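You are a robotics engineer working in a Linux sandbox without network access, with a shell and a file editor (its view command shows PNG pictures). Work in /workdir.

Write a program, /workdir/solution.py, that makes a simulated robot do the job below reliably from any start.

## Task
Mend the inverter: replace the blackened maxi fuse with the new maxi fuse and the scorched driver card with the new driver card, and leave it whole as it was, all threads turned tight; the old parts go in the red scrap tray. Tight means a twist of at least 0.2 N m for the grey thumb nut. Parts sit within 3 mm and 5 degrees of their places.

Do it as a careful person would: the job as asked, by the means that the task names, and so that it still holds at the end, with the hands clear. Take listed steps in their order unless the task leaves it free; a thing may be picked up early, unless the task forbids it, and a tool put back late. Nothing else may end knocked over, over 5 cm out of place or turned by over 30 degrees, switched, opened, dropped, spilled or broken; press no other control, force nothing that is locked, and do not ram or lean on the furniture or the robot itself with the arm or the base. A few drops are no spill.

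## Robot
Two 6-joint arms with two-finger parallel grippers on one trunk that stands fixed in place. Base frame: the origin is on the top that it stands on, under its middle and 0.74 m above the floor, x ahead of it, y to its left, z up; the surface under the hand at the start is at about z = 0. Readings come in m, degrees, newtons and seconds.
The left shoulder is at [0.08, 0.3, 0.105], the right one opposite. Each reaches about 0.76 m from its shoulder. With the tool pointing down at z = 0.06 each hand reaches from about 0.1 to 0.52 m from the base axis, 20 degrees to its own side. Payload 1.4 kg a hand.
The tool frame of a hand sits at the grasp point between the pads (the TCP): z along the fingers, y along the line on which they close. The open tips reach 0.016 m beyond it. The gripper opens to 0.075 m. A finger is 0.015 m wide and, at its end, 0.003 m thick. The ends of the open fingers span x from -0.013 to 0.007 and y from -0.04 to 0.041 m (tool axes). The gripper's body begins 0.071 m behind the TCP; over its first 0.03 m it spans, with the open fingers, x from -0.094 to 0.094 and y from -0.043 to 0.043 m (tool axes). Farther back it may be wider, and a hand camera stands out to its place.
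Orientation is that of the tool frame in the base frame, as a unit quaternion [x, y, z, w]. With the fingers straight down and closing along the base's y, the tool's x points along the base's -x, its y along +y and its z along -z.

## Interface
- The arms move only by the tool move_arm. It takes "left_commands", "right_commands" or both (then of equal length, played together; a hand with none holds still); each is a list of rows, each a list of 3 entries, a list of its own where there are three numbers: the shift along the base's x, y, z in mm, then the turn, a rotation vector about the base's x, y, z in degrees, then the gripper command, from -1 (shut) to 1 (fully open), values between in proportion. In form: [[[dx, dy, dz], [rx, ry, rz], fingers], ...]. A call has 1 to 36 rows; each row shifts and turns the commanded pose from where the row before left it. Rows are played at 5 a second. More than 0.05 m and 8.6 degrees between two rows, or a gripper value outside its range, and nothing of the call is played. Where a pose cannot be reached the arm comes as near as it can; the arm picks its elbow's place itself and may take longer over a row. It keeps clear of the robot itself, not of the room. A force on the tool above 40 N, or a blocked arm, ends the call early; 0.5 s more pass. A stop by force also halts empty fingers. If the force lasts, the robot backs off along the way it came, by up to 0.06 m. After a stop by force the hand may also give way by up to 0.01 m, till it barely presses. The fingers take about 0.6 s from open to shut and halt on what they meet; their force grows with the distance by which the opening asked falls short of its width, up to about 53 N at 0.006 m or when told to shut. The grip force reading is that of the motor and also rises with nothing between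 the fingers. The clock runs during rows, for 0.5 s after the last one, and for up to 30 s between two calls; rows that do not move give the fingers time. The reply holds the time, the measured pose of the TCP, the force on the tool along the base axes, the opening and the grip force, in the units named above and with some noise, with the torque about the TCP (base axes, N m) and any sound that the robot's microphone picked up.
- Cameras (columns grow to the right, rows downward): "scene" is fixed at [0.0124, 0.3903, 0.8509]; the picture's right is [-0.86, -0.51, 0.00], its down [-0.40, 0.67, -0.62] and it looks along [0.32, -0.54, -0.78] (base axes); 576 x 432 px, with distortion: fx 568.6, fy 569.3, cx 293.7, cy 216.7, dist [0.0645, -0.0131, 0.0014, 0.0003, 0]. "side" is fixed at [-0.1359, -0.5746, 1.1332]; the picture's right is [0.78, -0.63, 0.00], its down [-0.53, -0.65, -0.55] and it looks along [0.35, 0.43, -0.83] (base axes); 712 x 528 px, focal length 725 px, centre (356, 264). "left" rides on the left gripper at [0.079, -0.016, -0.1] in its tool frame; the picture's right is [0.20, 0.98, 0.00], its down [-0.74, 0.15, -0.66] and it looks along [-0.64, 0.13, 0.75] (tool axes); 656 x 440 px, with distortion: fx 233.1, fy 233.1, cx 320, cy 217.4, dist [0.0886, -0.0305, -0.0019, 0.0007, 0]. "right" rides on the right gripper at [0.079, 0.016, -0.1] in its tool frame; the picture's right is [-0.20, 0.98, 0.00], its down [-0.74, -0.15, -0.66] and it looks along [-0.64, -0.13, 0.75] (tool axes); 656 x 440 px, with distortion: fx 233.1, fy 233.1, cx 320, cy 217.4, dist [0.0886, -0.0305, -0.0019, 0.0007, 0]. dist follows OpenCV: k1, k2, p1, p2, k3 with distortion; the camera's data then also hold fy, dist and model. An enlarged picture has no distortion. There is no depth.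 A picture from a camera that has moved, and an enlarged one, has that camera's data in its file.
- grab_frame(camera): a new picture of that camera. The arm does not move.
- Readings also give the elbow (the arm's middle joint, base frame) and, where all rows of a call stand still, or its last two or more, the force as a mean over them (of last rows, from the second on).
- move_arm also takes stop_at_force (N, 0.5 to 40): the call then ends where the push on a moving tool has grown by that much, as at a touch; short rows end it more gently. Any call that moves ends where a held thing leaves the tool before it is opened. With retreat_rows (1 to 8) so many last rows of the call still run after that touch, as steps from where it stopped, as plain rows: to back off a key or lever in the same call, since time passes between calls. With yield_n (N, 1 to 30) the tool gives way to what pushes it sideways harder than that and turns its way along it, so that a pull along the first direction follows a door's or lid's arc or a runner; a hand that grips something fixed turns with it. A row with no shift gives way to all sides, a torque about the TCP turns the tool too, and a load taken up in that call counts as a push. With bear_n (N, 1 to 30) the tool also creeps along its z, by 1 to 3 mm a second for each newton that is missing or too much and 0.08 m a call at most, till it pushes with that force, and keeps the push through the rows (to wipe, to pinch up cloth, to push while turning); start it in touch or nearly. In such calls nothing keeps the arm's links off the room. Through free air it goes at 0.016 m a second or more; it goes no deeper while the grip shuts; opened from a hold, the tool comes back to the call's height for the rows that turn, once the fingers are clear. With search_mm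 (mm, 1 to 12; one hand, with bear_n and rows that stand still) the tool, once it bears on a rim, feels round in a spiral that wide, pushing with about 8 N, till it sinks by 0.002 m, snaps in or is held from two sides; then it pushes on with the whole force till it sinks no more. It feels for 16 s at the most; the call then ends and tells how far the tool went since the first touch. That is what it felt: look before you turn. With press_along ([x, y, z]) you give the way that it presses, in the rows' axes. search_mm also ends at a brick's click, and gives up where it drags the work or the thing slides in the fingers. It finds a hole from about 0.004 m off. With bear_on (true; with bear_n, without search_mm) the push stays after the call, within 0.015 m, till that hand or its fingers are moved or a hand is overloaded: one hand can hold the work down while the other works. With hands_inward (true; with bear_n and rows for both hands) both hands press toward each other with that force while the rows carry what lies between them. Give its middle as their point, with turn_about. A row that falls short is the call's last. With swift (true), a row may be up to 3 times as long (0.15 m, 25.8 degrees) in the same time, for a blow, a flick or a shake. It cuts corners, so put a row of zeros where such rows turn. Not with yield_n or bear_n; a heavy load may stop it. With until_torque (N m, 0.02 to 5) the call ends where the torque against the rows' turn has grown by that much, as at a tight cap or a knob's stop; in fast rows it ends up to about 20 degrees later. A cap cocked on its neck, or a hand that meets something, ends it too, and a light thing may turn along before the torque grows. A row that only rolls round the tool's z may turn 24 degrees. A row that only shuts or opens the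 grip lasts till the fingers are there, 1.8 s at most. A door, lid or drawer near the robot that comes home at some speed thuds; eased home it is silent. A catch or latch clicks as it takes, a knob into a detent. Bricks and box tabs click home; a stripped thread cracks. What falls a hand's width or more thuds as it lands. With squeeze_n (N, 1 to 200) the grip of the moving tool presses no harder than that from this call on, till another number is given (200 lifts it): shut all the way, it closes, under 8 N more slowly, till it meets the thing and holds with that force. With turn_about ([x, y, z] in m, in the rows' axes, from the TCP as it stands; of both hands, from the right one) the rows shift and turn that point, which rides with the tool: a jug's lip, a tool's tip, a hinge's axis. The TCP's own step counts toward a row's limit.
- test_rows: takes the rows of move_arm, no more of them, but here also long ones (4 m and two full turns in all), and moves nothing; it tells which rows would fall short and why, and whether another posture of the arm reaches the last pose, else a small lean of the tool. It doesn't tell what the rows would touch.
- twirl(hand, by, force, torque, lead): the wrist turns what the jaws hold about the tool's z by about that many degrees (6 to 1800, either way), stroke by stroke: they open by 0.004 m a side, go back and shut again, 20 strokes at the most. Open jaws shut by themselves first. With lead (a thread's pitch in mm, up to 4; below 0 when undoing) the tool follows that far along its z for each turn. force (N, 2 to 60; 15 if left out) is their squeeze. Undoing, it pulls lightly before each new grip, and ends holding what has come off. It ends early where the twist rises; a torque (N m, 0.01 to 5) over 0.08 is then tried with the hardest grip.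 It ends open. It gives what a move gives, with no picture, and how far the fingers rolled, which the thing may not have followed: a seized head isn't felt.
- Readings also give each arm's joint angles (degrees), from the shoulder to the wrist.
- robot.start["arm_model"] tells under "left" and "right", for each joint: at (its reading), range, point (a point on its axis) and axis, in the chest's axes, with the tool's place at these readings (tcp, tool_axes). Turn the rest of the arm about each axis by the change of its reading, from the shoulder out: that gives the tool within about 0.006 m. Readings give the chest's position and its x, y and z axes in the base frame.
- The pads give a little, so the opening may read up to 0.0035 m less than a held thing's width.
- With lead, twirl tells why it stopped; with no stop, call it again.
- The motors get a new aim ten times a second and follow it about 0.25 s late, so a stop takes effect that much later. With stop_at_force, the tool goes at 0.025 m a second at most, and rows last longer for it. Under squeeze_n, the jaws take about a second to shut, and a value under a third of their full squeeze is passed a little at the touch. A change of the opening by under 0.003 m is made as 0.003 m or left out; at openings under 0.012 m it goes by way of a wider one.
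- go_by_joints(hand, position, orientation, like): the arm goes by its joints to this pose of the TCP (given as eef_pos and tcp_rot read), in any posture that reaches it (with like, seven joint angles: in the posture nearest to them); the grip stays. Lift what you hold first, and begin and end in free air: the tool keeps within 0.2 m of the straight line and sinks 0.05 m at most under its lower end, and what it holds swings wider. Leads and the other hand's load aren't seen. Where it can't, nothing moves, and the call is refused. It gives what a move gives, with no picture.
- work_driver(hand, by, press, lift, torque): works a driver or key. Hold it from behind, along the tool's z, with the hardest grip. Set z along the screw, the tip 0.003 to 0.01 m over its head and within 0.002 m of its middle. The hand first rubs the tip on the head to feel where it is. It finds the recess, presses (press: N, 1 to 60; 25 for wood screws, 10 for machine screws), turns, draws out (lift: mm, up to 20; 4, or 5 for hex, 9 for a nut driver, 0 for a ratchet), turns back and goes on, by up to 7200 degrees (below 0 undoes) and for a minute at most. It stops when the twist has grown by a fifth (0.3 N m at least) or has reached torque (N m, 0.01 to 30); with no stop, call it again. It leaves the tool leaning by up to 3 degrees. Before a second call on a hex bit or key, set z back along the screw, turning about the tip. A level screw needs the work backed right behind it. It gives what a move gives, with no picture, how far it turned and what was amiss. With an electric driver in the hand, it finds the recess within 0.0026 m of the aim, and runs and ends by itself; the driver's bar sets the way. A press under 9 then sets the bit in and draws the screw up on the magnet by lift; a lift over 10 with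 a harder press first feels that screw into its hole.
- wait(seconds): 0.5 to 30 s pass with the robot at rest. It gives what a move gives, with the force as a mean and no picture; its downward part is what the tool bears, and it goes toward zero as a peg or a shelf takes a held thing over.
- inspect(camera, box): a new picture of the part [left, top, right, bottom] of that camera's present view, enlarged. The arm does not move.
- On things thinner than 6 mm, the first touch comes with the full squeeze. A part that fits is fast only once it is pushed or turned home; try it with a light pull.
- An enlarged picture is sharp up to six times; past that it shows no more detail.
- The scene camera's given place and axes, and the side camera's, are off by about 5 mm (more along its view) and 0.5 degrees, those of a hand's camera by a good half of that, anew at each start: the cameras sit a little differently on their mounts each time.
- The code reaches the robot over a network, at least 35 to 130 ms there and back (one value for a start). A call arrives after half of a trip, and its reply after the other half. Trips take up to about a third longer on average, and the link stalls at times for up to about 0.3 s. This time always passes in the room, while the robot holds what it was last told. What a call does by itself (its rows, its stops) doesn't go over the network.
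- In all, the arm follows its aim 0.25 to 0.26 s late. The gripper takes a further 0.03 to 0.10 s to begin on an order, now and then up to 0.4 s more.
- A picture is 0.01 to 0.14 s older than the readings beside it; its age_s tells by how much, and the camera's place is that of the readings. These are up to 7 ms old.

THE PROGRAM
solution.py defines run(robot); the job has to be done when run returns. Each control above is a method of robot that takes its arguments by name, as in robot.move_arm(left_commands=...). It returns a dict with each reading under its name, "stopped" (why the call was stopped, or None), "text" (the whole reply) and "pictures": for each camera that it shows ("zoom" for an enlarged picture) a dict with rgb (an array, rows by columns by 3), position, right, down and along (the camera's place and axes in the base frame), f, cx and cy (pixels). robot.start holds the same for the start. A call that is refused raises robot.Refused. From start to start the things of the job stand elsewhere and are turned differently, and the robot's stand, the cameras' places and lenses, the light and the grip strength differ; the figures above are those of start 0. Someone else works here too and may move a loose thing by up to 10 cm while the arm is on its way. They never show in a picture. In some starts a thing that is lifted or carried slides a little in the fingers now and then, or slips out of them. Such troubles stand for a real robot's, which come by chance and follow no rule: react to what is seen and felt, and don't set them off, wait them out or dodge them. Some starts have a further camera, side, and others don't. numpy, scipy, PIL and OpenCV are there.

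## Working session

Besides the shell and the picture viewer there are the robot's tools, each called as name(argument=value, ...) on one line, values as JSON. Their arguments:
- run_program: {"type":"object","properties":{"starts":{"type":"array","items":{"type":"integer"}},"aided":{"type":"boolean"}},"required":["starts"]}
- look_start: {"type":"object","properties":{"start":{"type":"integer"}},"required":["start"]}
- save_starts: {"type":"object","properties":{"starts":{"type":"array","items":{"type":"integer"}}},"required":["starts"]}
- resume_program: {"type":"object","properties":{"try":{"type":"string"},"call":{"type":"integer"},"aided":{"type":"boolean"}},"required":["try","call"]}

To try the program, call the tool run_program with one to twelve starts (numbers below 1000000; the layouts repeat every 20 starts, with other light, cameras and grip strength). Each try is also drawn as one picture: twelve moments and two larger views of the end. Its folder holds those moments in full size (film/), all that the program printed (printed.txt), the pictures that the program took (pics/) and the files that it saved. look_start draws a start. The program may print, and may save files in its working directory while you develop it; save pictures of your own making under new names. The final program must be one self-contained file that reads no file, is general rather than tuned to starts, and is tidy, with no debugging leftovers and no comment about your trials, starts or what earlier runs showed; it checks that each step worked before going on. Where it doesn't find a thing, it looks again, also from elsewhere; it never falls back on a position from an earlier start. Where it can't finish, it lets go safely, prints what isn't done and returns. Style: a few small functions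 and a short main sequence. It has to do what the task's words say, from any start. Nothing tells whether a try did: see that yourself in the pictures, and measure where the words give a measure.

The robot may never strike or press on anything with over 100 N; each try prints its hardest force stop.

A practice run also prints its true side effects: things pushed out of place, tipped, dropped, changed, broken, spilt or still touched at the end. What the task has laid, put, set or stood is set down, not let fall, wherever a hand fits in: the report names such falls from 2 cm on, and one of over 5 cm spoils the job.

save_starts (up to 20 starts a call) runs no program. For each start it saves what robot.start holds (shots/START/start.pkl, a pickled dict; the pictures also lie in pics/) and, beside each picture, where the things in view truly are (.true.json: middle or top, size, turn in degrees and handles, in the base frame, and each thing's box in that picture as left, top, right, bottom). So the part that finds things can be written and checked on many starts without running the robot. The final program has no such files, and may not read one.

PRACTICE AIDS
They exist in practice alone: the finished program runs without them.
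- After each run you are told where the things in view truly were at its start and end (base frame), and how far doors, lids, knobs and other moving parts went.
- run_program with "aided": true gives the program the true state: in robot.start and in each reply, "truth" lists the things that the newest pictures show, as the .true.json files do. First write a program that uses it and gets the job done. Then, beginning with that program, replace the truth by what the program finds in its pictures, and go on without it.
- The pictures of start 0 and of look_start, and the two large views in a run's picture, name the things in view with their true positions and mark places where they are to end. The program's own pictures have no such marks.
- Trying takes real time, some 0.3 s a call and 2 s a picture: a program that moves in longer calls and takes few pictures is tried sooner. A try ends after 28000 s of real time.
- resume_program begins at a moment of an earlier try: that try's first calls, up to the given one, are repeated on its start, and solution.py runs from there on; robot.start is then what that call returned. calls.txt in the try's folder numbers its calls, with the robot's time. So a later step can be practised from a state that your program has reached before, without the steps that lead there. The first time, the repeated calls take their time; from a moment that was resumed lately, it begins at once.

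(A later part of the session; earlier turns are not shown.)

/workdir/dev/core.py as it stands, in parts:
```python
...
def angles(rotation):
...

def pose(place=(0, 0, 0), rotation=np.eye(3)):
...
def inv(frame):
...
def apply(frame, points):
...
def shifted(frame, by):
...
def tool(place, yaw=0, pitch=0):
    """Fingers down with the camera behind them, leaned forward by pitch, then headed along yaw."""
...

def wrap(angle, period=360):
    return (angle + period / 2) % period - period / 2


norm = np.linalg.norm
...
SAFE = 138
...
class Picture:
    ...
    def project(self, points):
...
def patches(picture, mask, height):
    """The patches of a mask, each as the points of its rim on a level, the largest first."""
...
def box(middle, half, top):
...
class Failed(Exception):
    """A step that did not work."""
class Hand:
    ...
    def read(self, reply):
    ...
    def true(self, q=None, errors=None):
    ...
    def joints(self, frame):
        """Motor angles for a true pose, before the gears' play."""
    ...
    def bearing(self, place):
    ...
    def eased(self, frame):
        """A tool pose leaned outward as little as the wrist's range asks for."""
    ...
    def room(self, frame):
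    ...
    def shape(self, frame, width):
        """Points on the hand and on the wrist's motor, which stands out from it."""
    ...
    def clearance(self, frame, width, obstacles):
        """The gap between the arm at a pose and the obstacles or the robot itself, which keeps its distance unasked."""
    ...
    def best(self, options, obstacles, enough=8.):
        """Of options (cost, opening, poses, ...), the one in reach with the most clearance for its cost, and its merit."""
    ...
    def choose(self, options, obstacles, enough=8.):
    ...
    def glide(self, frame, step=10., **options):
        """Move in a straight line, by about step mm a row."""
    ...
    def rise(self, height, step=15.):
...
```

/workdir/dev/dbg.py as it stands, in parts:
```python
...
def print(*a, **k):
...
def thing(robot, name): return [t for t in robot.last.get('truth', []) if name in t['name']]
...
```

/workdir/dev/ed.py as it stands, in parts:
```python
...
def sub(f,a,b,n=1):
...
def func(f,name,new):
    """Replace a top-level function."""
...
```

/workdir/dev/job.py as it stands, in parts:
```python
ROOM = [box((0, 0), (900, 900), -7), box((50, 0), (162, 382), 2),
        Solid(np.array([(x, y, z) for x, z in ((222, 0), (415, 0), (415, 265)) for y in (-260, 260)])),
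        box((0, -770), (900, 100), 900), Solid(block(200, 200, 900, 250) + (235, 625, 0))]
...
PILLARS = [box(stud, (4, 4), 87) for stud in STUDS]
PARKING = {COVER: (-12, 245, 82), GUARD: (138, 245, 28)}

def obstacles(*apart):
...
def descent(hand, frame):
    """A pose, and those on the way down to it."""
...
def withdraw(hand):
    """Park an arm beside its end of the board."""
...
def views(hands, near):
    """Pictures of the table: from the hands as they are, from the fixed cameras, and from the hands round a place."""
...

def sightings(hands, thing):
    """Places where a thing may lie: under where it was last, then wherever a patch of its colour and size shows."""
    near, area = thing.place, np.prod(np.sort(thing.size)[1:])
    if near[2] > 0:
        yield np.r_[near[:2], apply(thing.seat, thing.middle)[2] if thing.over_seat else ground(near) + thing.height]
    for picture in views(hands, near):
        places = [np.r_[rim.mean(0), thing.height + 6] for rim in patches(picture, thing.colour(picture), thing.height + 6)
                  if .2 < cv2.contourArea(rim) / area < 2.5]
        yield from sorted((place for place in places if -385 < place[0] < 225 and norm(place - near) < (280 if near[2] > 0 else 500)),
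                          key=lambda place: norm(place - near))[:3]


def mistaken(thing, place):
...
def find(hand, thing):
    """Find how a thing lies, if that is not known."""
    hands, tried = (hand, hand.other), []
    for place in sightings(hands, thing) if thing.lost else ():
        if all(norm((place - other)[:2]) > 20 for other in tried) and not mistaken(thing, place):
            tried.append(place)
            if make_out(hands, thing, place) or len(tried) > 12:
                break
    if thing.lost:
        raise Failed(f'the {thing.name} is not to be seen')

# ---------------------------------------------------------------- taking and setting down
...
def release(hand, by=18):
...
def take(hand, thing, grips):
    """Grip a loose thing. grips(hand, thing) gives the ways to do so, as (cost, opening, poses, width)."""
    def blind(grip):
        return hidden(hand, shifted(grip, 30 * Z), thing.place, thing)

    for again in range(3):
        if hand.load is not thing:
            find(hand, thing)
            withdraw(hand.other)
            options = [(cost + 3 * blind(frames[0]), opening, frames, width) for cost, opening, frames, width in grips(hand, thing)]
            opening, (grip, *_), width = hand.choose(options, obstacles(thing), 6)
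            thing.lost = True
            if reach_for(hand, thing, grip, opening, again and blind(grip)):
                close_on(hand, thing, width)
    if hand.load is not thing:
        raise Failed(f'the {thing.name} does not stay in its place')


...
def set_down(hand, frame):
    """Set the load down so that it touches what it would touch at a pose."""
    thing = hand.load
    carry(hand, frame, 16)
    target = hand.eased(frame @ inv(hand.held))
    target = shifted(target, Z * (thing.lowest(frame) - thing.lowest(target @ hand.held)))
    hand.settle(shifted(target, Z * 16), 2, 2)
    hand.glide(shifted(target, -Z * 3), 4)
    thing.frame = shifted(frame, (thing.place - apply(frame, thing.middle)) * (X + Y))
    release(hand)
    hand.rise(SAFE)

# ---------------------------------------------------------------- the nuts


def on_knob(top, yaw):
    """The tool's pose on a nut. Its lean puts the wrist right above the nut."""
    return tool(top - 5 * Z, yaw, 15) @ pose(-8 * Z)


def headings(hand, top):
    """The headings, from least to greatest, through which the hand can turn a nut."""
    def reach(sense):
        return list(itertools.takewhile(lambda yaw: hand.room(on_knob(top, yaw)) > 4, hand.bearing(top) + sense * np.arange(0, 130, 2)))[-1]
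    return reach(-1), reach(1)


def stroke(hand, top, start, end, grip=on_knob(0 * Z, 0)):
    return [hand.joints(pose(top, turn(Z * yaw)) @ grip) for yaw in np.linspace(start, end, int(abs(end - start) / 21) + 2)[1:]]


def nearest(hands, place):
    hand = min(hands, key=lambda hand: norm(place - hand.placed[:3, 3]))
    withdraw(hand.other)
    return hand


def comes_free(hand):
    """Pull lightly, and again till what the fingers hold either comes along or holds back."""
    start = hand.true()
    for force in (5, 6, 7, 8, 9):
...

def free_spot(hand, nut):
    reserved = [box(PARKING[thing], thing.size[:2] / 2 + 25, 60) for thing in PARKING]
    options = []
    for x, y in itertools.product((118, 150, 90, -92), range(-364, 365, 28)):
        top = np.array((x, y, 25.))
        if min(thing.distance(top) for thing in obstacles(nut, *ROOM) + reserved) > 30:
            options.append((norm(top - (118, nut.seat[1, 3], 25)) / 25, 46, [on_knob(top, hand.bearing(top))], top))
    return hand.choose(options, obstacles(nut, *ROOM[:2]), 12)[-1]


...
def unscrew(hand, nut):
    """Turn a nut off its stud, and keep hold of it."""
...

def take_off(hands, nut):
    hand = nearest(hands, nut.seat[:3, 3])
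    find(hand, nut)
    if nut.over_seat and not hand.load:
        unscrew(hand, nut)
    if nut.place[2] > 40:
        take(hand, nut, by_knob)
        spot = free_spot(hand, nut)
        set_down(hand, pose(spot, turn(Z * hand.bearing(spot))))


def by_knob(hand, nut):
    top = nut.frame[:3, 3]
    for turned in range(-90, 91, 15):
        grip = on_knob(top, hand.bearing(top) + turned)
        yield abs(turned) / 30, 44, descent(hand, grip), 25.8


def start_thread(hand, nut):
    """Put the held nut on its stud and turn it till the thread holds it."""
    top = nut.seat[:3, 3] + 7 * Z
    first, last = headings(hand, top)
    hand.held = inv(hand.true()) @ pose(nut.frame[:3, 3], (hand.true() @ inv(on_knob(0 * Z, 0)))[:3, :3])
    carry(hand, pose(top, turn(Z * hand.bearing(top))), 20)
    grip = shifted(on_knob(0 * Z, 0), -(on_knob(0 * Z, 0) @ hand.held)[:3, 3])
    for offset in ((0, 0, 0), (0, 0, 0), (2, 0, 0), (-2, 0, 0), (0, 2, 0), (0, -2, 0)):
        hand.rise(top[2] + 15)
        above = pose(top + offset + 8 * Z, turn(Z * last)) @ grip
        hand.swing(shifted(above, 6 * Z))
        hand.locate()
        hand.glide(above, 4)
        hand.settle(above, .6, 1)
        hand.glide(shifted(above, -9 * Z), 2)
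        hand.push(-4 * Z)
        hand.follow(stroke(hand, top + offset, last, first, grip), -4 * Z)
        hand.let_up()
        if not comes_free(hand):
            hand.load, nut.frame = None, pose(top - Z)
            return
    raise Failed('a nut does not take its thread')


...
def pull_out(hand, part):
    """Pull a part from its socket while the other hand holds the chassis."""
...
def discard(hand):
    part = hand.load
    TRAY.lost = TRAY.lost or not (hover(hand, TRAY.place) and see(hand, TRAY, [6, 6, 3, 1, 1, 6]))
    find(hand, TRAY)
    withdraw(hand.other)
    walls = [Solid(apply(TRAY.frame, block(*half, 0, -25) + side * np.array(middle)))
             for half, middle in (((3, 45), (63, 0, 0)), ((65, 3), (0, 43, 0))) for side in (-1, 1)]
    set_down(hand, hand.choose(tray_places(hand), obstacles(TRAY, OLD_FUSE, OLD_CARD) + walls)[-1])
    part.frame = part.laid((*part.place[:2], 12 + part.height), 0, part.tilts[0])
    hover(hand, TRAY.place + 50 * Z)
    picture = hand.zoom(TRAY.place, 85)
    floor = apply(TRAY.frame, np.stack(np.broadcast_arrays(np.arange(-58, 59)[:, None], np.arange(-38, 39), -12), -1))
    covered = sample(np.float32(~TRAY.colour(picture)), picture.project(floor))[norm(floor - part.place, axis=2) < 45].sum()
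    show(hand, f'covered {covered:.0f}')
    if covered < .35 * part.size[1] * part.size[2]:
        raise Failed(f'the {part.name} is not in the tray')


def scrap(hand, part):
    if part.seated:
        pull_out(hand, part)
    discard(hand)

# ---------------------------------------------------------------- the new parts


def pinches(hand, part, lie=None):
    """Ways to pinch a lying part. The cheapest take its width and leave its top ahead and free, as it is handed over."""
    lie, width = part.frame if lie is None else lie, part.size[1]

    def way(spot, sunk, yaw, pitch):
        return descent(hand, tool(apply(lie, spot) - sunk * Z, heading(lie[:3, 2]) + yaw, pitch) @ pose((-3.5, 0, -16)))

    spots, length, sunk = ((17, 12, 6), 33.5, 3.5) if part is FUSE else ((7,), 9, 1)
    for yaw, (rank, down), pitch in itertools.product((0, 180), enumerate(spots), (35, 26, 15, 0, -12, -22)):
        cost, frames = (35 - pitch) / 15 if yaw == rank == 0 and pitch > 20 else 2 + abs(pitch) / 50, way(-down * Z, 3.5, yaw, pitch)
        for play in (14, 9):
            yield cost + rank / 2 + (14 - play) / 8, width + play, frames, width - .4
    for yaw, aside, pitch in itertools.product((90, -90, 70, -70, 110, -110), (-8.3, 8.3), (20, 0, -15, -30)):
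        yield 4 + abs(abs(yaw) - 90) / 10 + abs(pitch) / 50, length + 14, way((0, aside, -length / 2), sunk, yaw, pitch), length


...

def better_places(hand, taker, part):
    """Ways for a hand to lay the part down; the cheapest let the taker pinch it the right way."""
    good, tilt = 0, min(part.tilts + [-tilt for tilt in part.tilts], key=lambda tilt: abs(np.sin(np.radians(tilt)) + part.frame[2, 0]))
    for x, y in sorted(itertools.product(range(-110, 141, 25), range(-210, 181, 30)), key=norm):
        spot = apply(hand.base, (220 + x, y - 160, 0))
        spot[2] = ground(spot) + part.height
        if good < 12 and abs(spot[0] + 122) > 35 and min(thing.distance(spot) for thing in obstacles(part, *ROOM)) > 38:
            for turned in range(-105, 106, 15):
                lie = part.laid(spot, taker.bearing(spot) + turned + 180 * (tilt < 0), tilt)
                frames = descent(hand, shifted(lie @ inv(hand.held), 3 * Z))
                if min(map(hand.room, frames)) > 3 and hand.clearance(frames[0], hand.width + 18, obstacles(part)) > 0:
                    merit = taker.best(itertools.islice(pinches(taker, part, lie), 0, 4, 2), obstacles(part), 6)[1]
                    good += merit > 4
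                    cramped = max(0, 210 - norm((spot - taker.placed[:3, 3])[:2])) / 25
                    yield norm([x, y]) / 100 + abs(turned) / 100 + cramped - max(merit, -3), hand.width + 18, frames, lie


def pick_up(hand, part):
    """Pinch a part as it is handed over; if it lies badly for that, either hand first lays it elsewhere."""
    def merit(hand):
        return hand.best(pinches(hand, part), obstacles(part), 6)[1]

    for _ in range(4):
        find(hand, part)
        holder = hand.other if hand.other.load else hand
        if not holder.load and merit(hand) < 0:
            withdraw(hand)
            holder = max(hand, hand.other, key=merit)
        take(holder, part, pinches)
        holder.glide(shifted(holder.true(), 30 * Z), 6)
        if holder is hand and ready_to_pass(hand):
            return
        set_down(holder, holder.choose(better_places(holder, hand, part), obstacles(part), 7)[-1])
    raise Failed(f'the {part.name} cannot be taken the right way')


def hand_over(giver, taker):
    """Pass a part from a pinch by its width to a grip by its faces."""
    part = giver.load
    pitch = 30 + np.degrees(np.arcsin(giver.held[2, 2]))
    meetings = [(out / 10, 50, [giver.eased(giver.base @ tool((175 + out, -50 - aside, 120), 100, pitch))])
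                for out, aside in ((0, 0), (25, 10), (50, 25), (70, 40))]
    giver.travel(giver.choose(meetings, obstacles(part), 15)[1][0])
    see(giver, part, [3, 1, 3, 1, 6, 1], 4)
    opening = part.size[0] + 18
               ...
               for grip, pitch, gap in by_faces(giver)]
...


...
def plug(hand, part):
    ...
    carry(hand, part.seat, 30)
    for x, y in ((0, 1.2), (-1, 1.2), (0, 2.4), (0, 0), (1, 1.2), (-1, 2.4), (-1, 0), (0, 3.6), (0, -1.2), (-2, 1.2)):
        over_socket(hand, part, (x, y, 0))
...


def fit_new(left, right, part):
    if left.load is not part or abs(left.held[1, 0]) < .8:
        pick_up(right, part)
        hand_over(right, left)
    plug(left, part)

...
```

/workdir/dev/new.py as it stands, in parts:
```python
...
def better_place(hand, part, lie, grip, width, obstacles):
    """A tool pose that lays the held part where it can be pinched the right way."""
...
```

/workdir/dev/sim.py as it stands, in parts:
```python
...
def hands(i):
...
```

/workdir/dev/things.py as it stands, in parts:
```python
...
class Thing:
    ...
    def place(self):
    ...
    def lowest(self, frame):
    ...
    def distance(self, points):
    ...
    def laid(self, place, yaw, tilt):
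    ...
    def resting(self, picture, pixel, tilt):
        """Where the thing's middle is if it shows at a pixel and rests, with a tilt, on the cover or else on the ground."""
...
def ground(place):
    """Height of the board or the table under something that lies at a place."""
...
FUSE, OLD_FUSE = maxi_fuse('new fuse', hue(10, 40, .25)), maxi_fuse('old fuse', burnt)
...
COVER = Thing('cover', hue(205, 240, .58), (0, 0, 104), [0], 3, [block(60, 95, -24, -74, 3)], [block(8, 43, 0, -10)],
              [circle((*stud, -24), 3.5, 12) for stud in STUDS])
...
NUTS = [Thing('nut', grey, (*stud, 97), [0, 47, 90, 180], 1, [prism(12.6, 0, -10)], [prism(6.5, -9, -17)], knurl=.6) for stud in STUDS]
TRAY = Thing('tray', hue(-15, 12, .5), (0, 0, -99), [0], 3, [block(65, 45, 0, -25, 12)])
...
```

```bash
cd /workdir && cat dev/fake.py; echo -----; cat dev/sim.py; echo -----; cat /tmp/mv.py; echo ----; cat dev/replay.py; echo ---; cat dev/ed.py
```

```text
"""Kinematic smoke test of the job code: fake.py LAYOUT"""
from sim import *
import time
np.set_printoptions(precision=1,suppress=True,linewidth=200)
G=sys.modules['sim'].__dict__; i=int(sys.argv[1]); S,TH=shot(i); O=np.array([*STANDS[ORIGIN[i]],0.]); G['show']=lambda *a:None; G['truth']=lambda *a:None
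class Robot:
    Refused=ValueError
    def __init__(s): s.start=S; s.r={k:v for k,v in S.items()}; s.n=0; s.block={'left':0,'right':0}
    def move_arm(s,**kw):
        s.n+=1; r=s.r=dict(s.r,stopped=None,text='heard: snap')
        for h in ('left','right'):
            for sh,ro,g in kw.get(h+'_commands',[]):
                r[h+'_eef_pos']=np.array(r[h+'_eef_pos'])+np.array(sh)/1000; r[h+'_tcp_rot']=(Rotation.from_rotvec(ro,degrees=True)*Rotation.from_quat(r[h+'_tcp_rot'])).as_quat()
                w=(g+1)*37.5; r[h+'_width']=max(w,s.block[h])/1000; r[h+'_finger_force']=50*(w<s.block[h]); r[h+'_ft_torque']=[0,0,.7*(H[h].place[2]<100.5)]; r[h+'_wrist_force']=[0,0,0]
                if w>s.block[h]: s.block[h]=0
        return r
    def go_by_joints(s,**kw): return s.r
    def grab_frame(s,camera,box=None): return {'pictures':{camera:S['pictures'][camera]}}
    inspect=grab_frame
R=Robot(); H={}
def wrapf(obj,name,f):
    old=obj[name] if isinstance(obj,dict) else getattr(obj,name); new=lambda *a,**k:f(old,*a,**k)
    obj.__setitem__(name,new) if isinstance(obj,dict) else setattr(obj,name,new)
def init(old,h,*a): old(h,*a); H[h.name]=h; h.band=h.band*0
wrapf(Hand,'__init__',init); sys.modules['core'].DEAD_BAND*=0
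Hand.locate=Hand.calibrate=lambda h:True; Hand.balance=lambda h:None
def jaws(old,h,w):
    if w in(20,21,23): R.block[h.name]=25
    if w==0 and not R.block[h.name]: R.block[h.name]=8
    old(h,w)
wrapf(Hand,'jaws',jaws)
def close(old,h,t,w,*a): R.block[h.name]=w-.8; old(h,t,w,*a)
wrapf(G,'close_on',close)
def free(old,h):
    was=h.true(); ok=h.load is None; ok and old(h); return ok
wrapf(G,'comes_free',free)
Thing.track=lambda t,p,f,*a,**k:(f,.9)
def lying(t,p,near,*a):
    n={FUSE:'new maxi fuse',CARD:'new driver card',TRAY:'red scrap tray'}.get(t)
    if n is None or hasattr(t,'was'): return t.frame,.9
    T=TH[n]; c=1000*np.array(T.get('centre',T.get('top')))-O; c[2]=ground(c)+t.height
    if norm((c-near)[:2])>40: return t.frame,0
    t.was=1; return t.laid(c,T['yaw']+(0 if t is TRAY else -90),t.tilts[0]),.9
Thing.lying=lying
def sight(old,hands,t):
    n={FUSE:'new maxi fuse',CARD:'new driver card',TRAY:'red scrap tray'}.get(t)
    for k,p in enumerate(old(hands,t)):
        if k>1: break
    T=TH[n]; c=1000*np.array(T.get('centre',T.get('top')))-O; c[2]=ground(c)+t.height; yield c
wrapf(G,'sightings',sight)
def att(old,hands,step,*a):
    t=time.time(); n=R.n; ok=old(hands,step,*a); print(step.__name__,ok,R.n-n,'%.1fs'%(time.time()-t),end=' | '); return ok
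wrapf(G,'attempt',att)
G['run'](R)
-----
from off import *
exec(open('/workdir/dev/things.py').read()); exec(open('/workdir/dev/job.py').read())
class Fake:
    def __init__(s,i): s.start=shot(i)[0]
STANDS={0:(325,0),1:(325,-50),2:(325,100),3:(325,250),5:(325,50),8:(275,100),19:(275,0)}
ORIGIN={0:0,12:0,13:0,1:1,2:2,4:2,6:2,9:2,3:3,5:5,7:5,10:5,11:5,15:5,16:5,17:5,18:5,8:8,14:8,19:19}
def hands(i):
    r=Fake(i); L,R=Hand(r,'left'),Hand(r,'right'); L.other,R.other=R,L
    for h in (L,R): h.placed=pose((*(-np.array(STANDS[ORIGIN[i]])),0))@h.foot
    return L,R
def restore(run,n):
    """Hands and things as they were at a mark."""
    hs,ths,job=pickle.loads(pickle.load(open(glob.glob(f'/workdir/runs/{run}*')[0]+'/marks.pkl','rb'))[n]); H={}
    for k in hs:
        h=Hand.__new__(Hand); h.aim,h.barred=[],[]; h.__dict__.update(hs[k]); h.load=None if h.load is None else THINGS[h.load]; H[k]=h
    H['left'].other,H['right'].other=H['right'],H['left']
    for t,d in zip(THINGS,ths): t.frame=d['frame']; t.lost=d.get('lost',False)
    return H['left'],H['right']
-----
from sim import *
import sys
rng=np.random.default_rng(1)
def free(thing,frame):
    pts=apply(frame,thing.wires[::4,:3]); pts=pts[pts[:,2]>1]
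    return min(o.distance(pts).min() for o in obstacles(thing,*ROOM[:2]))>3 and -330<frame[0,3]<230
for lay in STANDS:
    L,R=hands(lay); L.other,R.other=R,L
    for h in (L,R):
        foot=h.placed[:3,3]; aside=max(0,h.side*foot[1]+(440 if h.side>0 else 285)); place=foot+(max(205**2-aside**2,70**2)**.5,-h.side*aside,45)
        h.q=h.joints(h.eased(tool(place,h.bearing(place),10)))
    TRAY.frame=pose((32,-215,33)); FUSE.frame=FUSE.seat; CARD.frame=CARD.seat; OLD_FUSE.lost=OLD_CARD.lost=True
    for n,y in zip(NUTS,(84,28,-84,-28)): n.frame=pose((118,y,25))
    out=[]
    for thing in (GUARD,COVER):
        COVER.frame=pose(PARKING[COVER]); GUARD.frame=pose(PARKING[GUARD]) if thing is GUARD else GUARD.seat
        base=thing.frame; bad=[]; n=0
        for a in range(0,360,20):
            for d in (55,95):
                f=pose(base[:3,3]+d*turn(Z*a)@X,turn(Z*rng.uniform(-20,20))); thing.frame=base
                if not free(thing,f): continue
                thing.frame=f; n+=1
                if L.best(by_handle(L,thing),obstacles(thing),6)[0] is None: bad.append((a,d))
        thing.frame=base; out.append(f'{thing.name} {len(bad)}/{n} {bad}')
    COVER.frame=COVER.seat; GUARD.frame=GUARD.seat
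    for k,nut in enumerate(NUTS):
        base=nut.frame; H=min((L,R),key=lambda h:norm(nut.seat[:3,3]-h.placed[:3,3])); n=0; bad=[]; none=[]
        for a in range(0,360,20):
            for d in (55,95):
                f=pose(base[:3,3]+d*turn(Z*a)@X); nut.frame=base
                if not free(nut,f): continue
                nut.frame=f; n+=1
                if H.best(by_knob(H,nut),obstacles(nut),6)[0] is None:
                    bad.append((a,d))
                    if H.other.best(by_knob(H.other,nut),obstacles(nut),6)[0] is None: none.append(f[:2,3].round().astype(int).tolist())
        nut.frame=nut.seat; out.append(f'nut{k}{H.name[0]} {len(bad)}/{n} neither {none}')
    print(lay,STANDS[lay]); print('   '+'\n   '.join(out))
----
from sim import *
import bisect,time
# usage: replay.py name RUN... : redo the logged sightings of a thing with the present code
np.set_printoptions(precision=1,suppress=True,linewidth=200); ims=[]; ALL=THINGS+list(SOCKETS.values())
for run in sys.argv[2:]:
    L=loadd(run); g=gains_of(L) if 'gains' not in L[5]['hands']['left'] else None; M=pickle.load(open(glob.glob(f'/workdir/runs/{run}*')[0]+'/marks.pkl','rb')); ks=sorted(M); o=pickle.loads(M[ks[-1]])[2]['origin']
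    for e in L:
        if e.get('truth'): tr=e['truth']
        if 'seen' not in e or sys.argv[1] not in ALL[e['seen'][0]].name: continue
        hs=restore(run,ks[bisect.bisect(ks,e['n'])-1]); th=ALL[e['seen'][0]]; p=pic(e,g); p.frame=e['seen'][2]; h=e['hands'][e['kw']['camera']]; f=e['seen'][4]; t0=time.time()
        if np.ndim(f)==2: th.frame=f; fr,sc=th.track(p,f,[5,5,5,3,3,3],fingers_of(h)+screens(th,p.frame[:3,3]),8)
        else: fr,sc=th.lying(p,f)
        c=[1000*np.array(t.get('centre',t.get('top')))-o for t in tr if th.name.split()[-1] in t['name']]; m=apply(fr,th.middle); d=min([m-x for x in c] or [np.ones(3)*99],key=norm)
        print(run[-2:],e['n'],'track' if np.ndim(f)==2 else 'lying','old %.2f new %.2f'%(e['seen'][3],sc),'err',d,'moved',m-apply(e['seen'][1],th.middle),'%.1fs'%(time.time()-t0))
        im=overlay(th,p,fr,fingers_of(h)); cv2.putText(im,f"{run[-2:]} {e['n']} {sc:.2f}",(5,30),0,1,(255,255,0),2); ims.append(im)
pickle.dump(ims,open('/tmp/ims.pkl','wb'))
---
C,T,J='/workdir/dev/core.py','/workdir/dev/things.py','/workdir/dev/job.py'
def sub(f,a,b,n=1):
    s=open(f).read(); assert s.count(a)>=1,(f,a); assert n==0 or s.count(a)==n,(f,a,s.count(a)); open(f,'w').write(s.replace(a,b))
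def func(f,name,new):
    """Replace a top-level function."""
    import re
    s=open(f).read(); m=re.search(r'^def %s\(.*?(?=\n\n\n|\n\n# ---|\Z)'%name,s,re.S|re.M); assert m,name
    open(f,'w').write(s[:m.start()]+new.strip('\n')+s[m.end():])
```

```bash
cd /workdir && export PYTHONPATH=$PYTHONPATH:/workdir/dev && cp dev/job.py /tmp/job_pre034.py && cat > /tmp/e1.py <<'EOF'
from ed import *
sub(C, "                thing.lost = True\n                raise Failed(f'the {thing.name} has slipped", "                thing.lost = thing.upset = True\n                raise Failed(f'the {thing.name} has slipped")
func(J, 'sightings', '''
def sightings(hands, thing):
    """Places where a thing may lie: under where it was last, then wherever a patch of its colour and size shows."""
    near, area, level = thing.place, np.prod(np.sort(thing.size)[1:]), thing.height + 6
    if near[2] > 0:
        yield np.r_[near[:2], apply(thing.seat, thing.middle)[2] if thing.over_seat else ground(near) + thing.height]
    for picture in views(hands, near):
        places = [thing.resting(picture, picture.project(np.r_[rim.mean(0), level]), thing.tilts[0])
                  for rim in patches(picture, thing.colour(picture), level) if .2 < cv2.contourArea(rim) / area < 2.5]
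        yield from sorted((place for place in places if -385 < place[0] < 225 and norm(place - near) < (280 if near[2] > 0 else 500)),
                          key=lambda place: norm(place - near))[:3]
''')
sub(J, '''    if thing.lost:
        raise Failed(f'the {thing.name} is not to be seen')''', '''    if thing.lost:
        thing.upset = True
        raise Failed(f'the {thing.name} is not to be seen')''')
sub(J, '''    release(hand)
    hand.rise(SAFE)

# ---------------------------------------------------------------- the nuts
''', '''    release(hand)
    hand.rise(SAFE)


def take_somehow(hand, thing, grips):
    """Lift a loose thing, with the other hand if that one holds it or can take it better; returns the hand that has it."""
    def merit(hand):
        return hand.best(grips(hand, thing), obstacles(thing), 6)[1]

    holder = hand.other if hand.other.load else hand
    if not holder.load:
        find(hand, thing)
        if merit(hand) < 0:
            withdraw(hand)
            holder = max(hand, hand.other, key=merit)
        take(holder, thing, grips)
        holder.glide(shifted(holder.true(), 30 * Z), 6)
    return holder


def pick_up(hand, thing, grips, suits, better_place):
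    """Get a loose thing into a hand in a grip that suits; if it lies badly for that, it is first laid in a better place."""
    for _ in range(5):
        holder = take_somehow(hand, thing, grips)
        if holder is hand and suits(hand):
            return
        set_down(holder, better_place(holder, hand))
    raise Failed(f'the {thing.name} cannot be taken the right way')

# ---------------------------------------------------------------- the nuts
''')
func(J, 'free_spot', '''
def askew(held):
    """How far the axis of a nut, at a pose in the tool's frame, is from the one that it is turned about."""
    return slant(on_knob(0 * Z, 0) @ held)


def ready_to_turn(hand):
    return askew(hand.held) < 11


def by_knob(hand, nut):
    """Ways to grip a loose nut; the cheapest hold it as it is turned."""
    knob = apply(nut.frame, -5 * Z)
    knob[2] = max(knob[2], nut.lowest(nut.frame) + 10.5)
    for turned, pitch in itertools.product(range(-105, 106, 15), LEANS):
        grip = tool(knob, hand.bearing(knob) + turned, pitch) @ pose(-8 * Z)
        if abs(grip[:3, 1] @ nut.frame[:3, 2]) < .17:
            yield abs(turned) / 30 + min(askew(inv(grip) @ nut.frame), 40 + abs(pitch - 40)) / 4, 44, descent(hand, grip), 25.8


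def nut_place(hand, taker):
    """A pose to put the held nut down at: in the taker's reach, as upright and as near its mark as can be."""
    nut, options = hand.load, []
    around = obstacles(nut, *ROOM[:2])
    reserved = [box(PARKING[thing], thing.size[:2] / 2 + 25, 60) for thing in PARKING]
    for x, y in itertools.product((118, 150, 90, -92, -150), range(-364, 365, 28)):
        top = np.array((x, y, ground((x, y)) + 17))
        retake = [(0, 44, [on_knob(top, taker.bearing(top))])]
        if min(thing.distance(top) for thing in around + reserved) > 30 and taker.best(retake, around)[1] > 4:
            for turned, pitch in itertools.product((0, -45, 45, -90, 90), LEANS):
                frame = tool(top, hand.bearing(top) + turned, pitch) @ hand.held
                frame = shifted(frame, np.r_[(top - apply(frame, nut.middle))[:2], ground(top) - nut.lowest(frame)])
                grip = frame @ inv(hand.held)
                if hand.shape(grip, 46)[:, 2].min() > ground(top):
                    cost = norm(top - (118, nut.seat[1, 3], 25)) / 25 + abs(turned) / 15 + slant(frame) / 2
                    options.append((cost, 46, [grip], frame))
    return hand.choose(options, around, 12)[-1]
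''')
s = open(J).read()
a = s.index('def by_knob(hand, nut):\n    top = nut.frame'); b = s.index('def start_thread')
open(J, 'w').write(s[:a] + s[b:])
func(J, 'take_off', '''
def take_off(hands, nut):
    hand = nearest(hands, nut.seat[:3, 3])
    find(hand, nut)
    if nut.over_seat and not hand.load:
        unscrew(hand, nut)
    pick_up(hand, nut, by_knob, ready_to_turn, nut_place)
    set_down(hand, nut_place(hand, hand))
''')
sub(J, '''        take(hand, nut, by_knob)
        if not nut.over_seat or comes_free(hand):''', '''        find(hand, nut)
        if nut.over_seat:
            take(hand, nut, by_knob)
        else:
            pick_up(hand, nut, by_knob, ready_to_turn, nut_place)
        if not nut.over_seat or comes_free(hand):''')
sub(J, "PARKING = {", "LEANS = (15, 0, 30, 40, -15, -28)\nPARKING = {")
sub(J, '''    thing.frame = shifted(frame, (thing.place - apply(frame, thing.middle)) * (X + Y))
    release(hand)
''', '''    thing.frame = shifted(frame, (thing.place - apply(frame, thing.middle)) * (X + Y))
    thing.lost = thing.upset = thing in NUTS and slant(frame) > 14
    release(hand)
''')
sub(C, '''def wrap(angle''', '''def slant(frame):
    return np.degrees(np.arccos(np.clip(frame[2, 2], -1, 1)))


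def wrap(angle''')
# parts
s = open(J).read()
a = s.index('def pick_up(hand, part):'); b = s.index('def hand_over')
open(J, 'w').write(s[:a] + s[b:])
func(J, 'better_places', '''
def part_place(hand, taker):
    """A pose to lay the held part down at, from which the taker can pinch it the right way."""
    part, options, good = hand.load, [], 0
    tilt = min(part.tilts + [-tilt for tilt in part.tilts], key=lambda tilt: abs(np.sin(np.radians(tilt)) + part.frame[2, 0]))
    for x, y in sorted(itertools.product(range(-110, 141, 25), range(-210, 181, 30)), key=norm):
        spot = apply(hand.base, (220 + x, y - 160, 0))
        spot[2] = ground(spot) + part.height
        if good < 12 and abs(spot[0] + 122) > 35 and min(thing.distance(spot) for thing in obstacles(part, *ROOM)) > 38:
            for turned in range(-105, 106, 15):
                lie = part.laid(spot, taker.bearing(spot) + turned + 180 * (tilt < 0), tilt)
                frames = descent(hand, shifted(lie @ inv(hand.held), 3 * Z))
                if min(map(hand.room, frames)) > 3 and hand.clearance(frames[0], hand.width + 18, obstacles(part)) > 0:
                    merit = taker.best(itertools.islice(pinches(taker, part, lie), 0, 4, 2), obstacles(part), 6)[1]
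                    good += merit > 4
                    cramped = max(0, 210 - norm((spot - taker.placed[:3, 3])[:2])) / 25
                    options.append((norm([x, y]) / 100 + abs(turned) / 100 + cramped - max(merit, -3), hand.width + 18, frames, lie))
    return hand.choose(options, obstacles(part), 7)[-1]
''')
sub(J, "        pick_up(right, part)\n", "        pick_up(right, part, pinches, ready_to_pass, part_place)\n")
sub(J, "if part is FUSE else ((7,), 9, 1)", "if part in (FUSE, OLD_FUSE) else ((7,), 9, 1)")
sub(J, "((0, 1.2), (-1, 1.2), (0, 2.4), (0, 0), (1, 1.2), (-1, 2.4), (-1, 0), (0, 3.6), (0, -1.2), (-2, 1.2))", "2 * ((-.5, 1.2), (-1.2, 1.2), (-.5, .2), (-1, 2.2), (.3, 1.2))")
sub(J, '''        raise Failed(f'the {part.name} is not in the tray')''', '''        part.lost = True
        raise Failed(f'the {part.name} is not in the tray')''')
func(J, 'scrap', '''
def scrap(hand, part):
    find(hand, part)
    if part.seated:
        pull_out(hand, part)
    if hand.load or hand.other.load or TRAY.distance(np.r_[part.place[:2], 20]) > -3:
        discard(take_somehow(hand, part, pinches))
''')
EOF
python3 /tmp/e1.py && python3 /tmp/mv.py 2>&1 | cut -c1-220; cat mk.sh; cat dev/r.py; ls runs/033_start41 | head -20; grep -n "getcwd\|environ" -r dev/*.py | head
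```

```text
0 (325, 0)
   guard 0/13 []
   cover 0/17 []
   nut0l 0/22 neither []
   nut1l 0/20 neither []
   nut2r 0/22 neither []
   nut3r 0/24 neither []
1 (325, -50)
   guard 0/11 []
   cover 0/16 []
   nut0l 1/22 neither []
   nut1l 2/20 neither []
   nut2r 0/22 neither []
   nut3r 0/24 neither []
2 (325, 100)
   guard 0/13 []
   cover 5/17 [(40, 55), (60, 95), (120, 55), (140, 55), (140, 95)]
   nut0l 0/22 neither []
   nut1l 0/20 neither []
   nut2l 0/22 neither []
   nut3l 0/24 neither []
3 (325, 250)
   guard 2/11 [(60, 95), (100, 95)]
   cover 17/17 [(40, 55), (60, 55), (60, 95), (80, 55), (80, 95), (100, 55), (100, 95), (120, 55), (120, 95), (140, 55), (140, 95), (160, 55), (160, 95), (180, 55), (180, 95), (200, 55), (200, 95)]
   nut0l 0/22 neither []
   nut1l 0/20 neither []
   nut2l 0/22 neither []
   nut3l 0/24 neither []
5 (325, 50)
   guard 0/12 []
   cover 2/18 [(80, 95), (120, 95)]
   nut0l 0/22 neither []
   nut1l 0/20 neither []
   nut2r 1/22 neither []
   nut3r 0/24 neither []
8 (275, 100)
   guard 0/12 []
   cover 9/17 [(60, 95), (80, 95), (100, 55), (100, 95), (120, 95), (140, 95), (160, 95), (180, 95), (200, 95)]
   nut0l 0/22 neither []
   nut1l 0/20 neither []
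   nut2l 0/22 neither []
   nut3l 0/24 neither []
19 (275, 0)
   guard 0/11 []
   cover 3/17 [(140, 95), (160, 95), (180, 95)]
   nut0l 0/22 neither []
   nut1l 0/20 neither []
   nut2r 0/22 neither []
   nut3r 0/24 neither []
#!/bin/bash
# usage: mk.sh files... -> solution.py
cd /workdir; : > solution.py
for f in "$@"; do sed '/^if __name__==/,$d' $f >> solution.py; done
def run(robot): develop(robot)
calls.txt
film
film.png
log.pkl
marks.pkl
pics
printed.txt
solution.py
trace.txt
```

```bash
cd /workdir && export PYTHONPATH=$PYTHONPATH:/workdir/dev && cat > /tmp/l3.py <<'EOF'
from sim import *
np.set_printoptions(precision=1,suppress=True,linewidth=200)
for lay in (3,8):
  L,R=hands(lay)
  for h in (L,R):
        foot=h.placed[:3,3]; aside=max(0,h.side*foot[1]+(440 if h.side>0 else 285)); place=foot+(max(205**2-aside**2,70**2)**.5,-h.side*aside,45)
        h.q=h.joints(h.eased(tool(place,h.bearing(place),10)))
  for n,y in zip(NUTS,(84,28,-84,-28)): n.frame=pose((118,y,25))
  thing=COVER
  for yaw in (-90,90):
    for pitch in range(-20,41,5):
        grip=tool(0*Z,yaw,pitch); fr=[thing.seat,shifted(thing.seat,68*Z),pose(PARKING[thing]),pose(PARKING[thing]+60*Z)]
        print(lay,yaw,pitch,'room',np.array([L.room(f@grip) for f in fr]),'gap',np.array([L.clearance(f@grip,36,obstacles(thing)) for f in fr]),'lean',np.array([norm(angles(L.eased(f@grip)[:3,:3]@(f@grip)[:3,:3].T)) for f in fr]), L.joints(fr[1]@grip))
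EOF
python3 /tmp/l3.py | cut -c1-200; grep -h "chose" runs/033_start63/trace.txt | sed -n '1,40p' | cut -c1-120 | grep -n "yaw -*90\|yaw -270"
```

```text
3 -90 -20 room [12.3 -3.1  5.9  5.9] gap [12.6 72.4 44.1 68.6] lean [0.  7.1 0.  0. ] [ 29.2   9.9  89.1  91.1 107.4 -59.2]
3 -90 -15 room [13.8 -1.6  3.9  3.9] gap [12.5 71.4 46.9 77.7] lean [0.  5.3 0.  0. ] [ 27.1   7.8  89.5  89.6 103.3 -62.1]
3 -90 -10 room [15.2 -0.3  1.8  1.8] gap [12.5 72.3 50.5 83.5] lean [0.  3.8 0.  0. ] [ 24.8   6.   90.   88.3  99.1 -64.9]
3 -90 -5 room [16.3  0.8 -0.5 -0.5] gap [12.7 73.6 54.9 89.8] lean [0.  2.5 0.  0. ] [ 22.2   4.3  90.5  87.2  94.6 -67.7]
3 -90 0 room [17.3  1.8 -2.8 -2.8] gap [13. 75. 60. 82.] lean [0.  1.6 0.  0. ] [ 19.5   2.8  91.   86.2  90.  -70.5]
3 -90 5 room [18.1  2.5 -5.3 -5.3] gap [12.5 76.4 63.5 71.4] lean [0.  0.8 0.  0. ] [ 16.7   1.5  91.6  85.5  85.2 -73.3]
3 -90 10 room [18.6  3.1 -7.9 -7.9] gap [12.  75.3 61.6 61.6] lean [0.  0.3 0.  2.1] [ 13.7   0.5  92.2  84.9  80.3 -76.1]
3 -90 15 room [ 18.9   3.4 -10.7 -10.7] gap [11.7 74.  62.7 52.7] lean [0.  0.  0.  5.6] [ 10.6  -0.3  92.9  84.6  75.3 -79.1]
3 -90 20 room [ 18.9   3.4 -13.5 -13.5] gap [11.6 72.8 62.6 44.8] lean [0.  0.  0.  9.3] [  7.4  -0.8  93.5  84.6  70.2 -82.1]
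3 -90 25 room [ 18.6   3.1 -16.5 -16.5] gap [11.5 72.2 51.  37.9] lean [ 0.   0.2  1.5 13.2] [  4.2  -1.   94.2  84.9  65.1 -85.3]
3 -90 30 room [ 18.    2.5 -19.6 -19.6] gap [11.6 73.1 34.1 34.1] lean [ 0.   0.9  5.7 17.5] [  1.1  -0.9  94.8  85.5  60.  -88.8]
3 -90 35 room [ 17.    1.6 -22.8 -22.8] gap [11.9 74.2 18.2 18.2] lean [ 0.   2.  10.  22.1] [ -2.   -0.5  95.5  86.4  55.  -92.5]
3 -90 40 room [ 15.6   0.1 -26.2 -26.5] gap [12.2 75.3 25.9  3.6] lean [ 0.   3.8 14.8 27.1] [ -5.    0.3  96.1  87.9  50.2 -96.5]
3 90 -20 room [19.4  3.9  4.5 -8.9] gap [12.6 72.4  9.9 -0.3] lean [ 0.   0.   0.  10.8] [-10.3   0.6  99.1  84.1  70.3  79. ]
3 90 -15 room [19.2  3.7  8.5 -5. ] gap [12.5 71.4  1.4  1.4] lean [0.  0.  0.  7.3] [-7.6 -0.2 98.  84.3 75.1 82.1]
3 90 -10 room [18.8  3.3 12.3 -1.2] gap [12.5 72.3  7.5  7.5] lean [0.  0.  0.  3.9] [-4.8 -0.7 96.8 84.7 80.  85.1]
3 90 -5 room [18.2  2.7 16.1  2.5] gap [12.7 73.6 24.3 24.3] lean [0.  0.6 0.  0.7] [-1.8 -0.8 95.7 85.3 85.  88.2]
3 90 0 room [17.3  1.8 19.7  6.1] gap [13.  75.  41.9 41.9] lean [0.  1.5 0.  0. ] [ 1.3 -0.7 94.6 86.2 90.  91.3]
3 90 5 room [16.2  0.7 23.2  9.6] gap [12.5 76.4 57.3 57.3] lean [0.  2.6 0.  0. ] [ 4.5 -0.3 93.5 87.3 95.  94.5]
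3 90 10 room [14.9 -0.7 26.6 13. ] gap [12.  75.3 63.  73.5] lean [0. 4. 0. 0.] [ 7.6  0.3 92.3 88.7 99.9 97.8]
3 90 15 room [13.2 -2.3 30.  16.4] gap [11.7 74.  60.4 90.2] lean [0.  5.6 0.  0. ] [ 10.8   1.3  91.2  90.3 104.7 101.2]
3 90 20 room [11.3 -4.3 33.2 19.6] gap [ 11.6  72.8  49.8 107.4] lean [0.  7.7 0.  0. ] [ 13.9   2.6  90.1  92.3 109.4 104.8]
3 90 25 room [ 9.  -6.6 36.4 22.8] gap [11.5 72.2 38.8 98.8] lean [ 0.  10.2  0.   0. ] [ 16.9   4.1  89.   94.6 113.9 108.5]
3 90 30 room [ 5.5 -9.1 39.6 25.9] gap [11.6 73.1 27.4 87.4] lean [ 0.  13.3  0.   0. ] [ 19.7   5.9  88.   97.1 118.1 112.5]
3 90 35 room [  1.3 -12.   42.7  28.9] gap [11.9 74.2 20.8 75.8] lean [ 0.  17.1  0.   0. ] [ 22.4   8.   87.  100.  122.  116.7]
3 90 40 room [ -3.3 -15.2  45.9  32. ] gap [12.2 75.3 19.5 64. ] lean [ 3.7 22.   0.   0. ] [ 24.9  10.2  86.1 103.2 125.6 121.3]
8 -90 -20 room [  1.  -14.8  22.1   7.9] gap [12.6 53.6 44.1 68.6] lean [ 2.3 17.5  0.   0. ] [ 54.2  27.1  66.5 102.8 101.5 -34.1]
8 -90 -15 room [  4.9 -10.9  22.1   8. ] gap [12.5 62.6 46.9 77.7] lean [ 0.  13.5  0.   0. ] [ 53.   23.4  69.7  98.9  99.  -36. ]
8 -90 -10 room [ 8.7 -7.1 21.8  7.8] gap [12.5 72.3 50.5 83.5] lean [0.  9.8 0.  0. ] [ 51.7  19.8  73.   95.1  96.2 -37.9]
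8 -90 -5 room [12.4 -3.3 21.3  7.4] gap [12.7 73.6 54.9 86.3] lean [0.  6.2 0.  0. ] [ 50.2  16.2  76.3  91.3  93.2 -39.7]
8 -90 0 room [16.1  0.4 20.5  6.7] gap [13. 75. 60. 82.] lean [0.  2.7 0.  0. ] [ 48.6  12.7  79.7  87.6  90.  -41.4]
8 -90 5 room [19.7  4.  19.4  5.6] gap [12.5 76.4 63.5 71.4] lean [0. 0. 0. 0.] [ 46.8   9.2  83.1  84.   86.6 -43. ]
8 -90 10 room [23.2  7.6 18.   4.3] gap [12.  75.3 61.6 61.6] lean [0. 0. 0. 0.] [ 44.9   5.9  86.6  80.4  82.9 -44.6]
8 -90 15 room [26.6 11.1 14.9  2.6] gap [11.7 74.  62.7 52.7] lean [0. 0. 0. 1.] [ 42.8   2.7  90.1  76.9  79.1 -46.2]
8 -90 20 room [30.  14.5 10.4  0.6] gap [11.6 72.8 62.6 44.8] lean [0.  0.  0.  3.7] [ 40.6  -0.4  93.5  73.5  75.  -47.6]
8 -90 25 room [33.3 17.8  5.7 -1.8] gap [11.5 72.2 62.5 37.9] lean [0.  0.  0.  7.2] [ 38.3  -3.3  97.   70.2  70.6 -49. ]
8 -90 30 room [36.6 21.1  0.9 -4.4] gap [11.6 73.1 59.3 47.9] lean [ 0.   0.   0.  11.6] [ 35.8  -6.  100.5  66.9  66.1 -50.2]
8 -90 35 room [39.9 24.4 -4.1 -7.3] gap [11.9 74.2 39.6 39.6] lean [ 0.   0.   0.  17.4] [ 33.2  -8.5 104.   63.6  61.3 -51.4]
8 -90 40 room [ 43.2  27.7  -9.3 -10.5] gap [12.2 75.3 21.3 21.3] lean [ 0.  0.  0. 25.] [ 30.5 -10.8 107.4  60.3  56.4 -52.4]
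8 90 -20 room [ 1.3  1.3 16.8  2.9] gap [12.6 72.4  3.2 -8.6] lean [0.  0.  0.  0.6] [ 25.3  -9.8 108.7  72.2  72.  116.7]
8 90 -15 room [-0.9 -0.9 18.2  4.3] gap [12.5 71.4  8.   8. ] lean [0. 0. 0. 0.] [ 28.   -7.9 105.2  75.5  76.8 118.9]
8 90 -10 room [-3.1 -3.1 19.5  5.6] gap [12.5 72.3 25.7 25.7] lean [0. 0. 0. 0.] [ 30.7  -5.7 101.7  78.9  81.4 121.1]
8 90 -5 room [-5.5 -5.5 20.6  6.7] gap [12.7 73.6 44.3 44.3] lean [0. 0. 0. 0.] [ 33.4  -3.3  98.1  82.4  85.8 123.5]
8 90 0 room [-8.  -8.  21.4  7.6] gap [13.  75.  63.8 63.8] lean [0.  1.4 0.  0. ] [ 36.   -0.6  94.5  86.2  90.  126. ]
8 90 5 room [-10.5 -10.5  22.    8.3] gap [12.5 76.4 63.5 83.2] lean [0.  4.9 0.  0. ] [ 38.4   2.3  90.8  90.   93.9 128.5]
8 90 10 room [-13.2 -13.2  22.4   8.7] gap [12.  75.3 63.  88.7] lean [0.  8.5 0.  0. ] [ 40.8   5.5  87.1  94.1  97.6 131.2]
8 90 15 room [-16.  -16.   22.4   8.7] gap [11.7 74.  60.4 88.4] lean [ 0.  12.4  0.   0. ] [ 43.    8.8  83.3  98.3 100.9 134. ]
8 90 20 room [-18.9 -18.9  22.2   8.5] gap [11.6 72.8 49.8 87.7] lean [ 2.1 16.4  0.   0. ] [ 45.1  12.3  79.6 102.6 104.  136.9]
8 90 25 room [-21.8 -21.8  21.5   7.8] gap [11.5 72.2 38.8 86.7] lean [ 6.2 20.8  0.   0. ] [ 47.   15.9  75.8 107.1 106.8 139.8]
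8 90 30 room [-24.8 -24.8  20.5   6.7] gap [11.6 71.6 27.4 85.5] lean [10.7 25.4  0.   0. ] [ 48.7  19.6  72.1 111.7 109.3 142.8]
8 90 35 room [-27.8 -28.4  19.1   5.2] gap [11.9 60.8 20.8 75.8] lean [15.5 30.3  0.   0. ] [ 50.3  23.5  68.5 116.4 111.5 145.8]
8 90 40 room [-30.9 -33.1  17.1   3.2] gap [12.2 49.1 19.5 64. ] lean [20.4 35.7  0.   0.3] [ 51.8  27.3  65.  121.1 113.4 148.9]
8:chose gap 6.0 cost 0.7 36 yaw 90 pitch 5 [  0.   0. 104.] (16,)
9:chose gap 5.9 cost 0.7 33.5 yaw -90 pitch 5 [ 0.   0.  82.5] (13.5,)
10:chose gap 22.5 cost 0.5 26 yaw 90 pitch 50 [-51.  -92.1  78.1] 
18:chose gap 12.3 cost 2.0 26 yaw -90 pitch 25 [-51.   89.4  80.3] 
26:chose gap 4.5 cost 0.2 33.5 yaw 90 pitch 10 [134.4 243.6  35.5] (13.5,)
27:chose gap 6.0 cost 0.2 36 yaw 90 pitch 10 [-13.2 245.   82. ] (16,)
```

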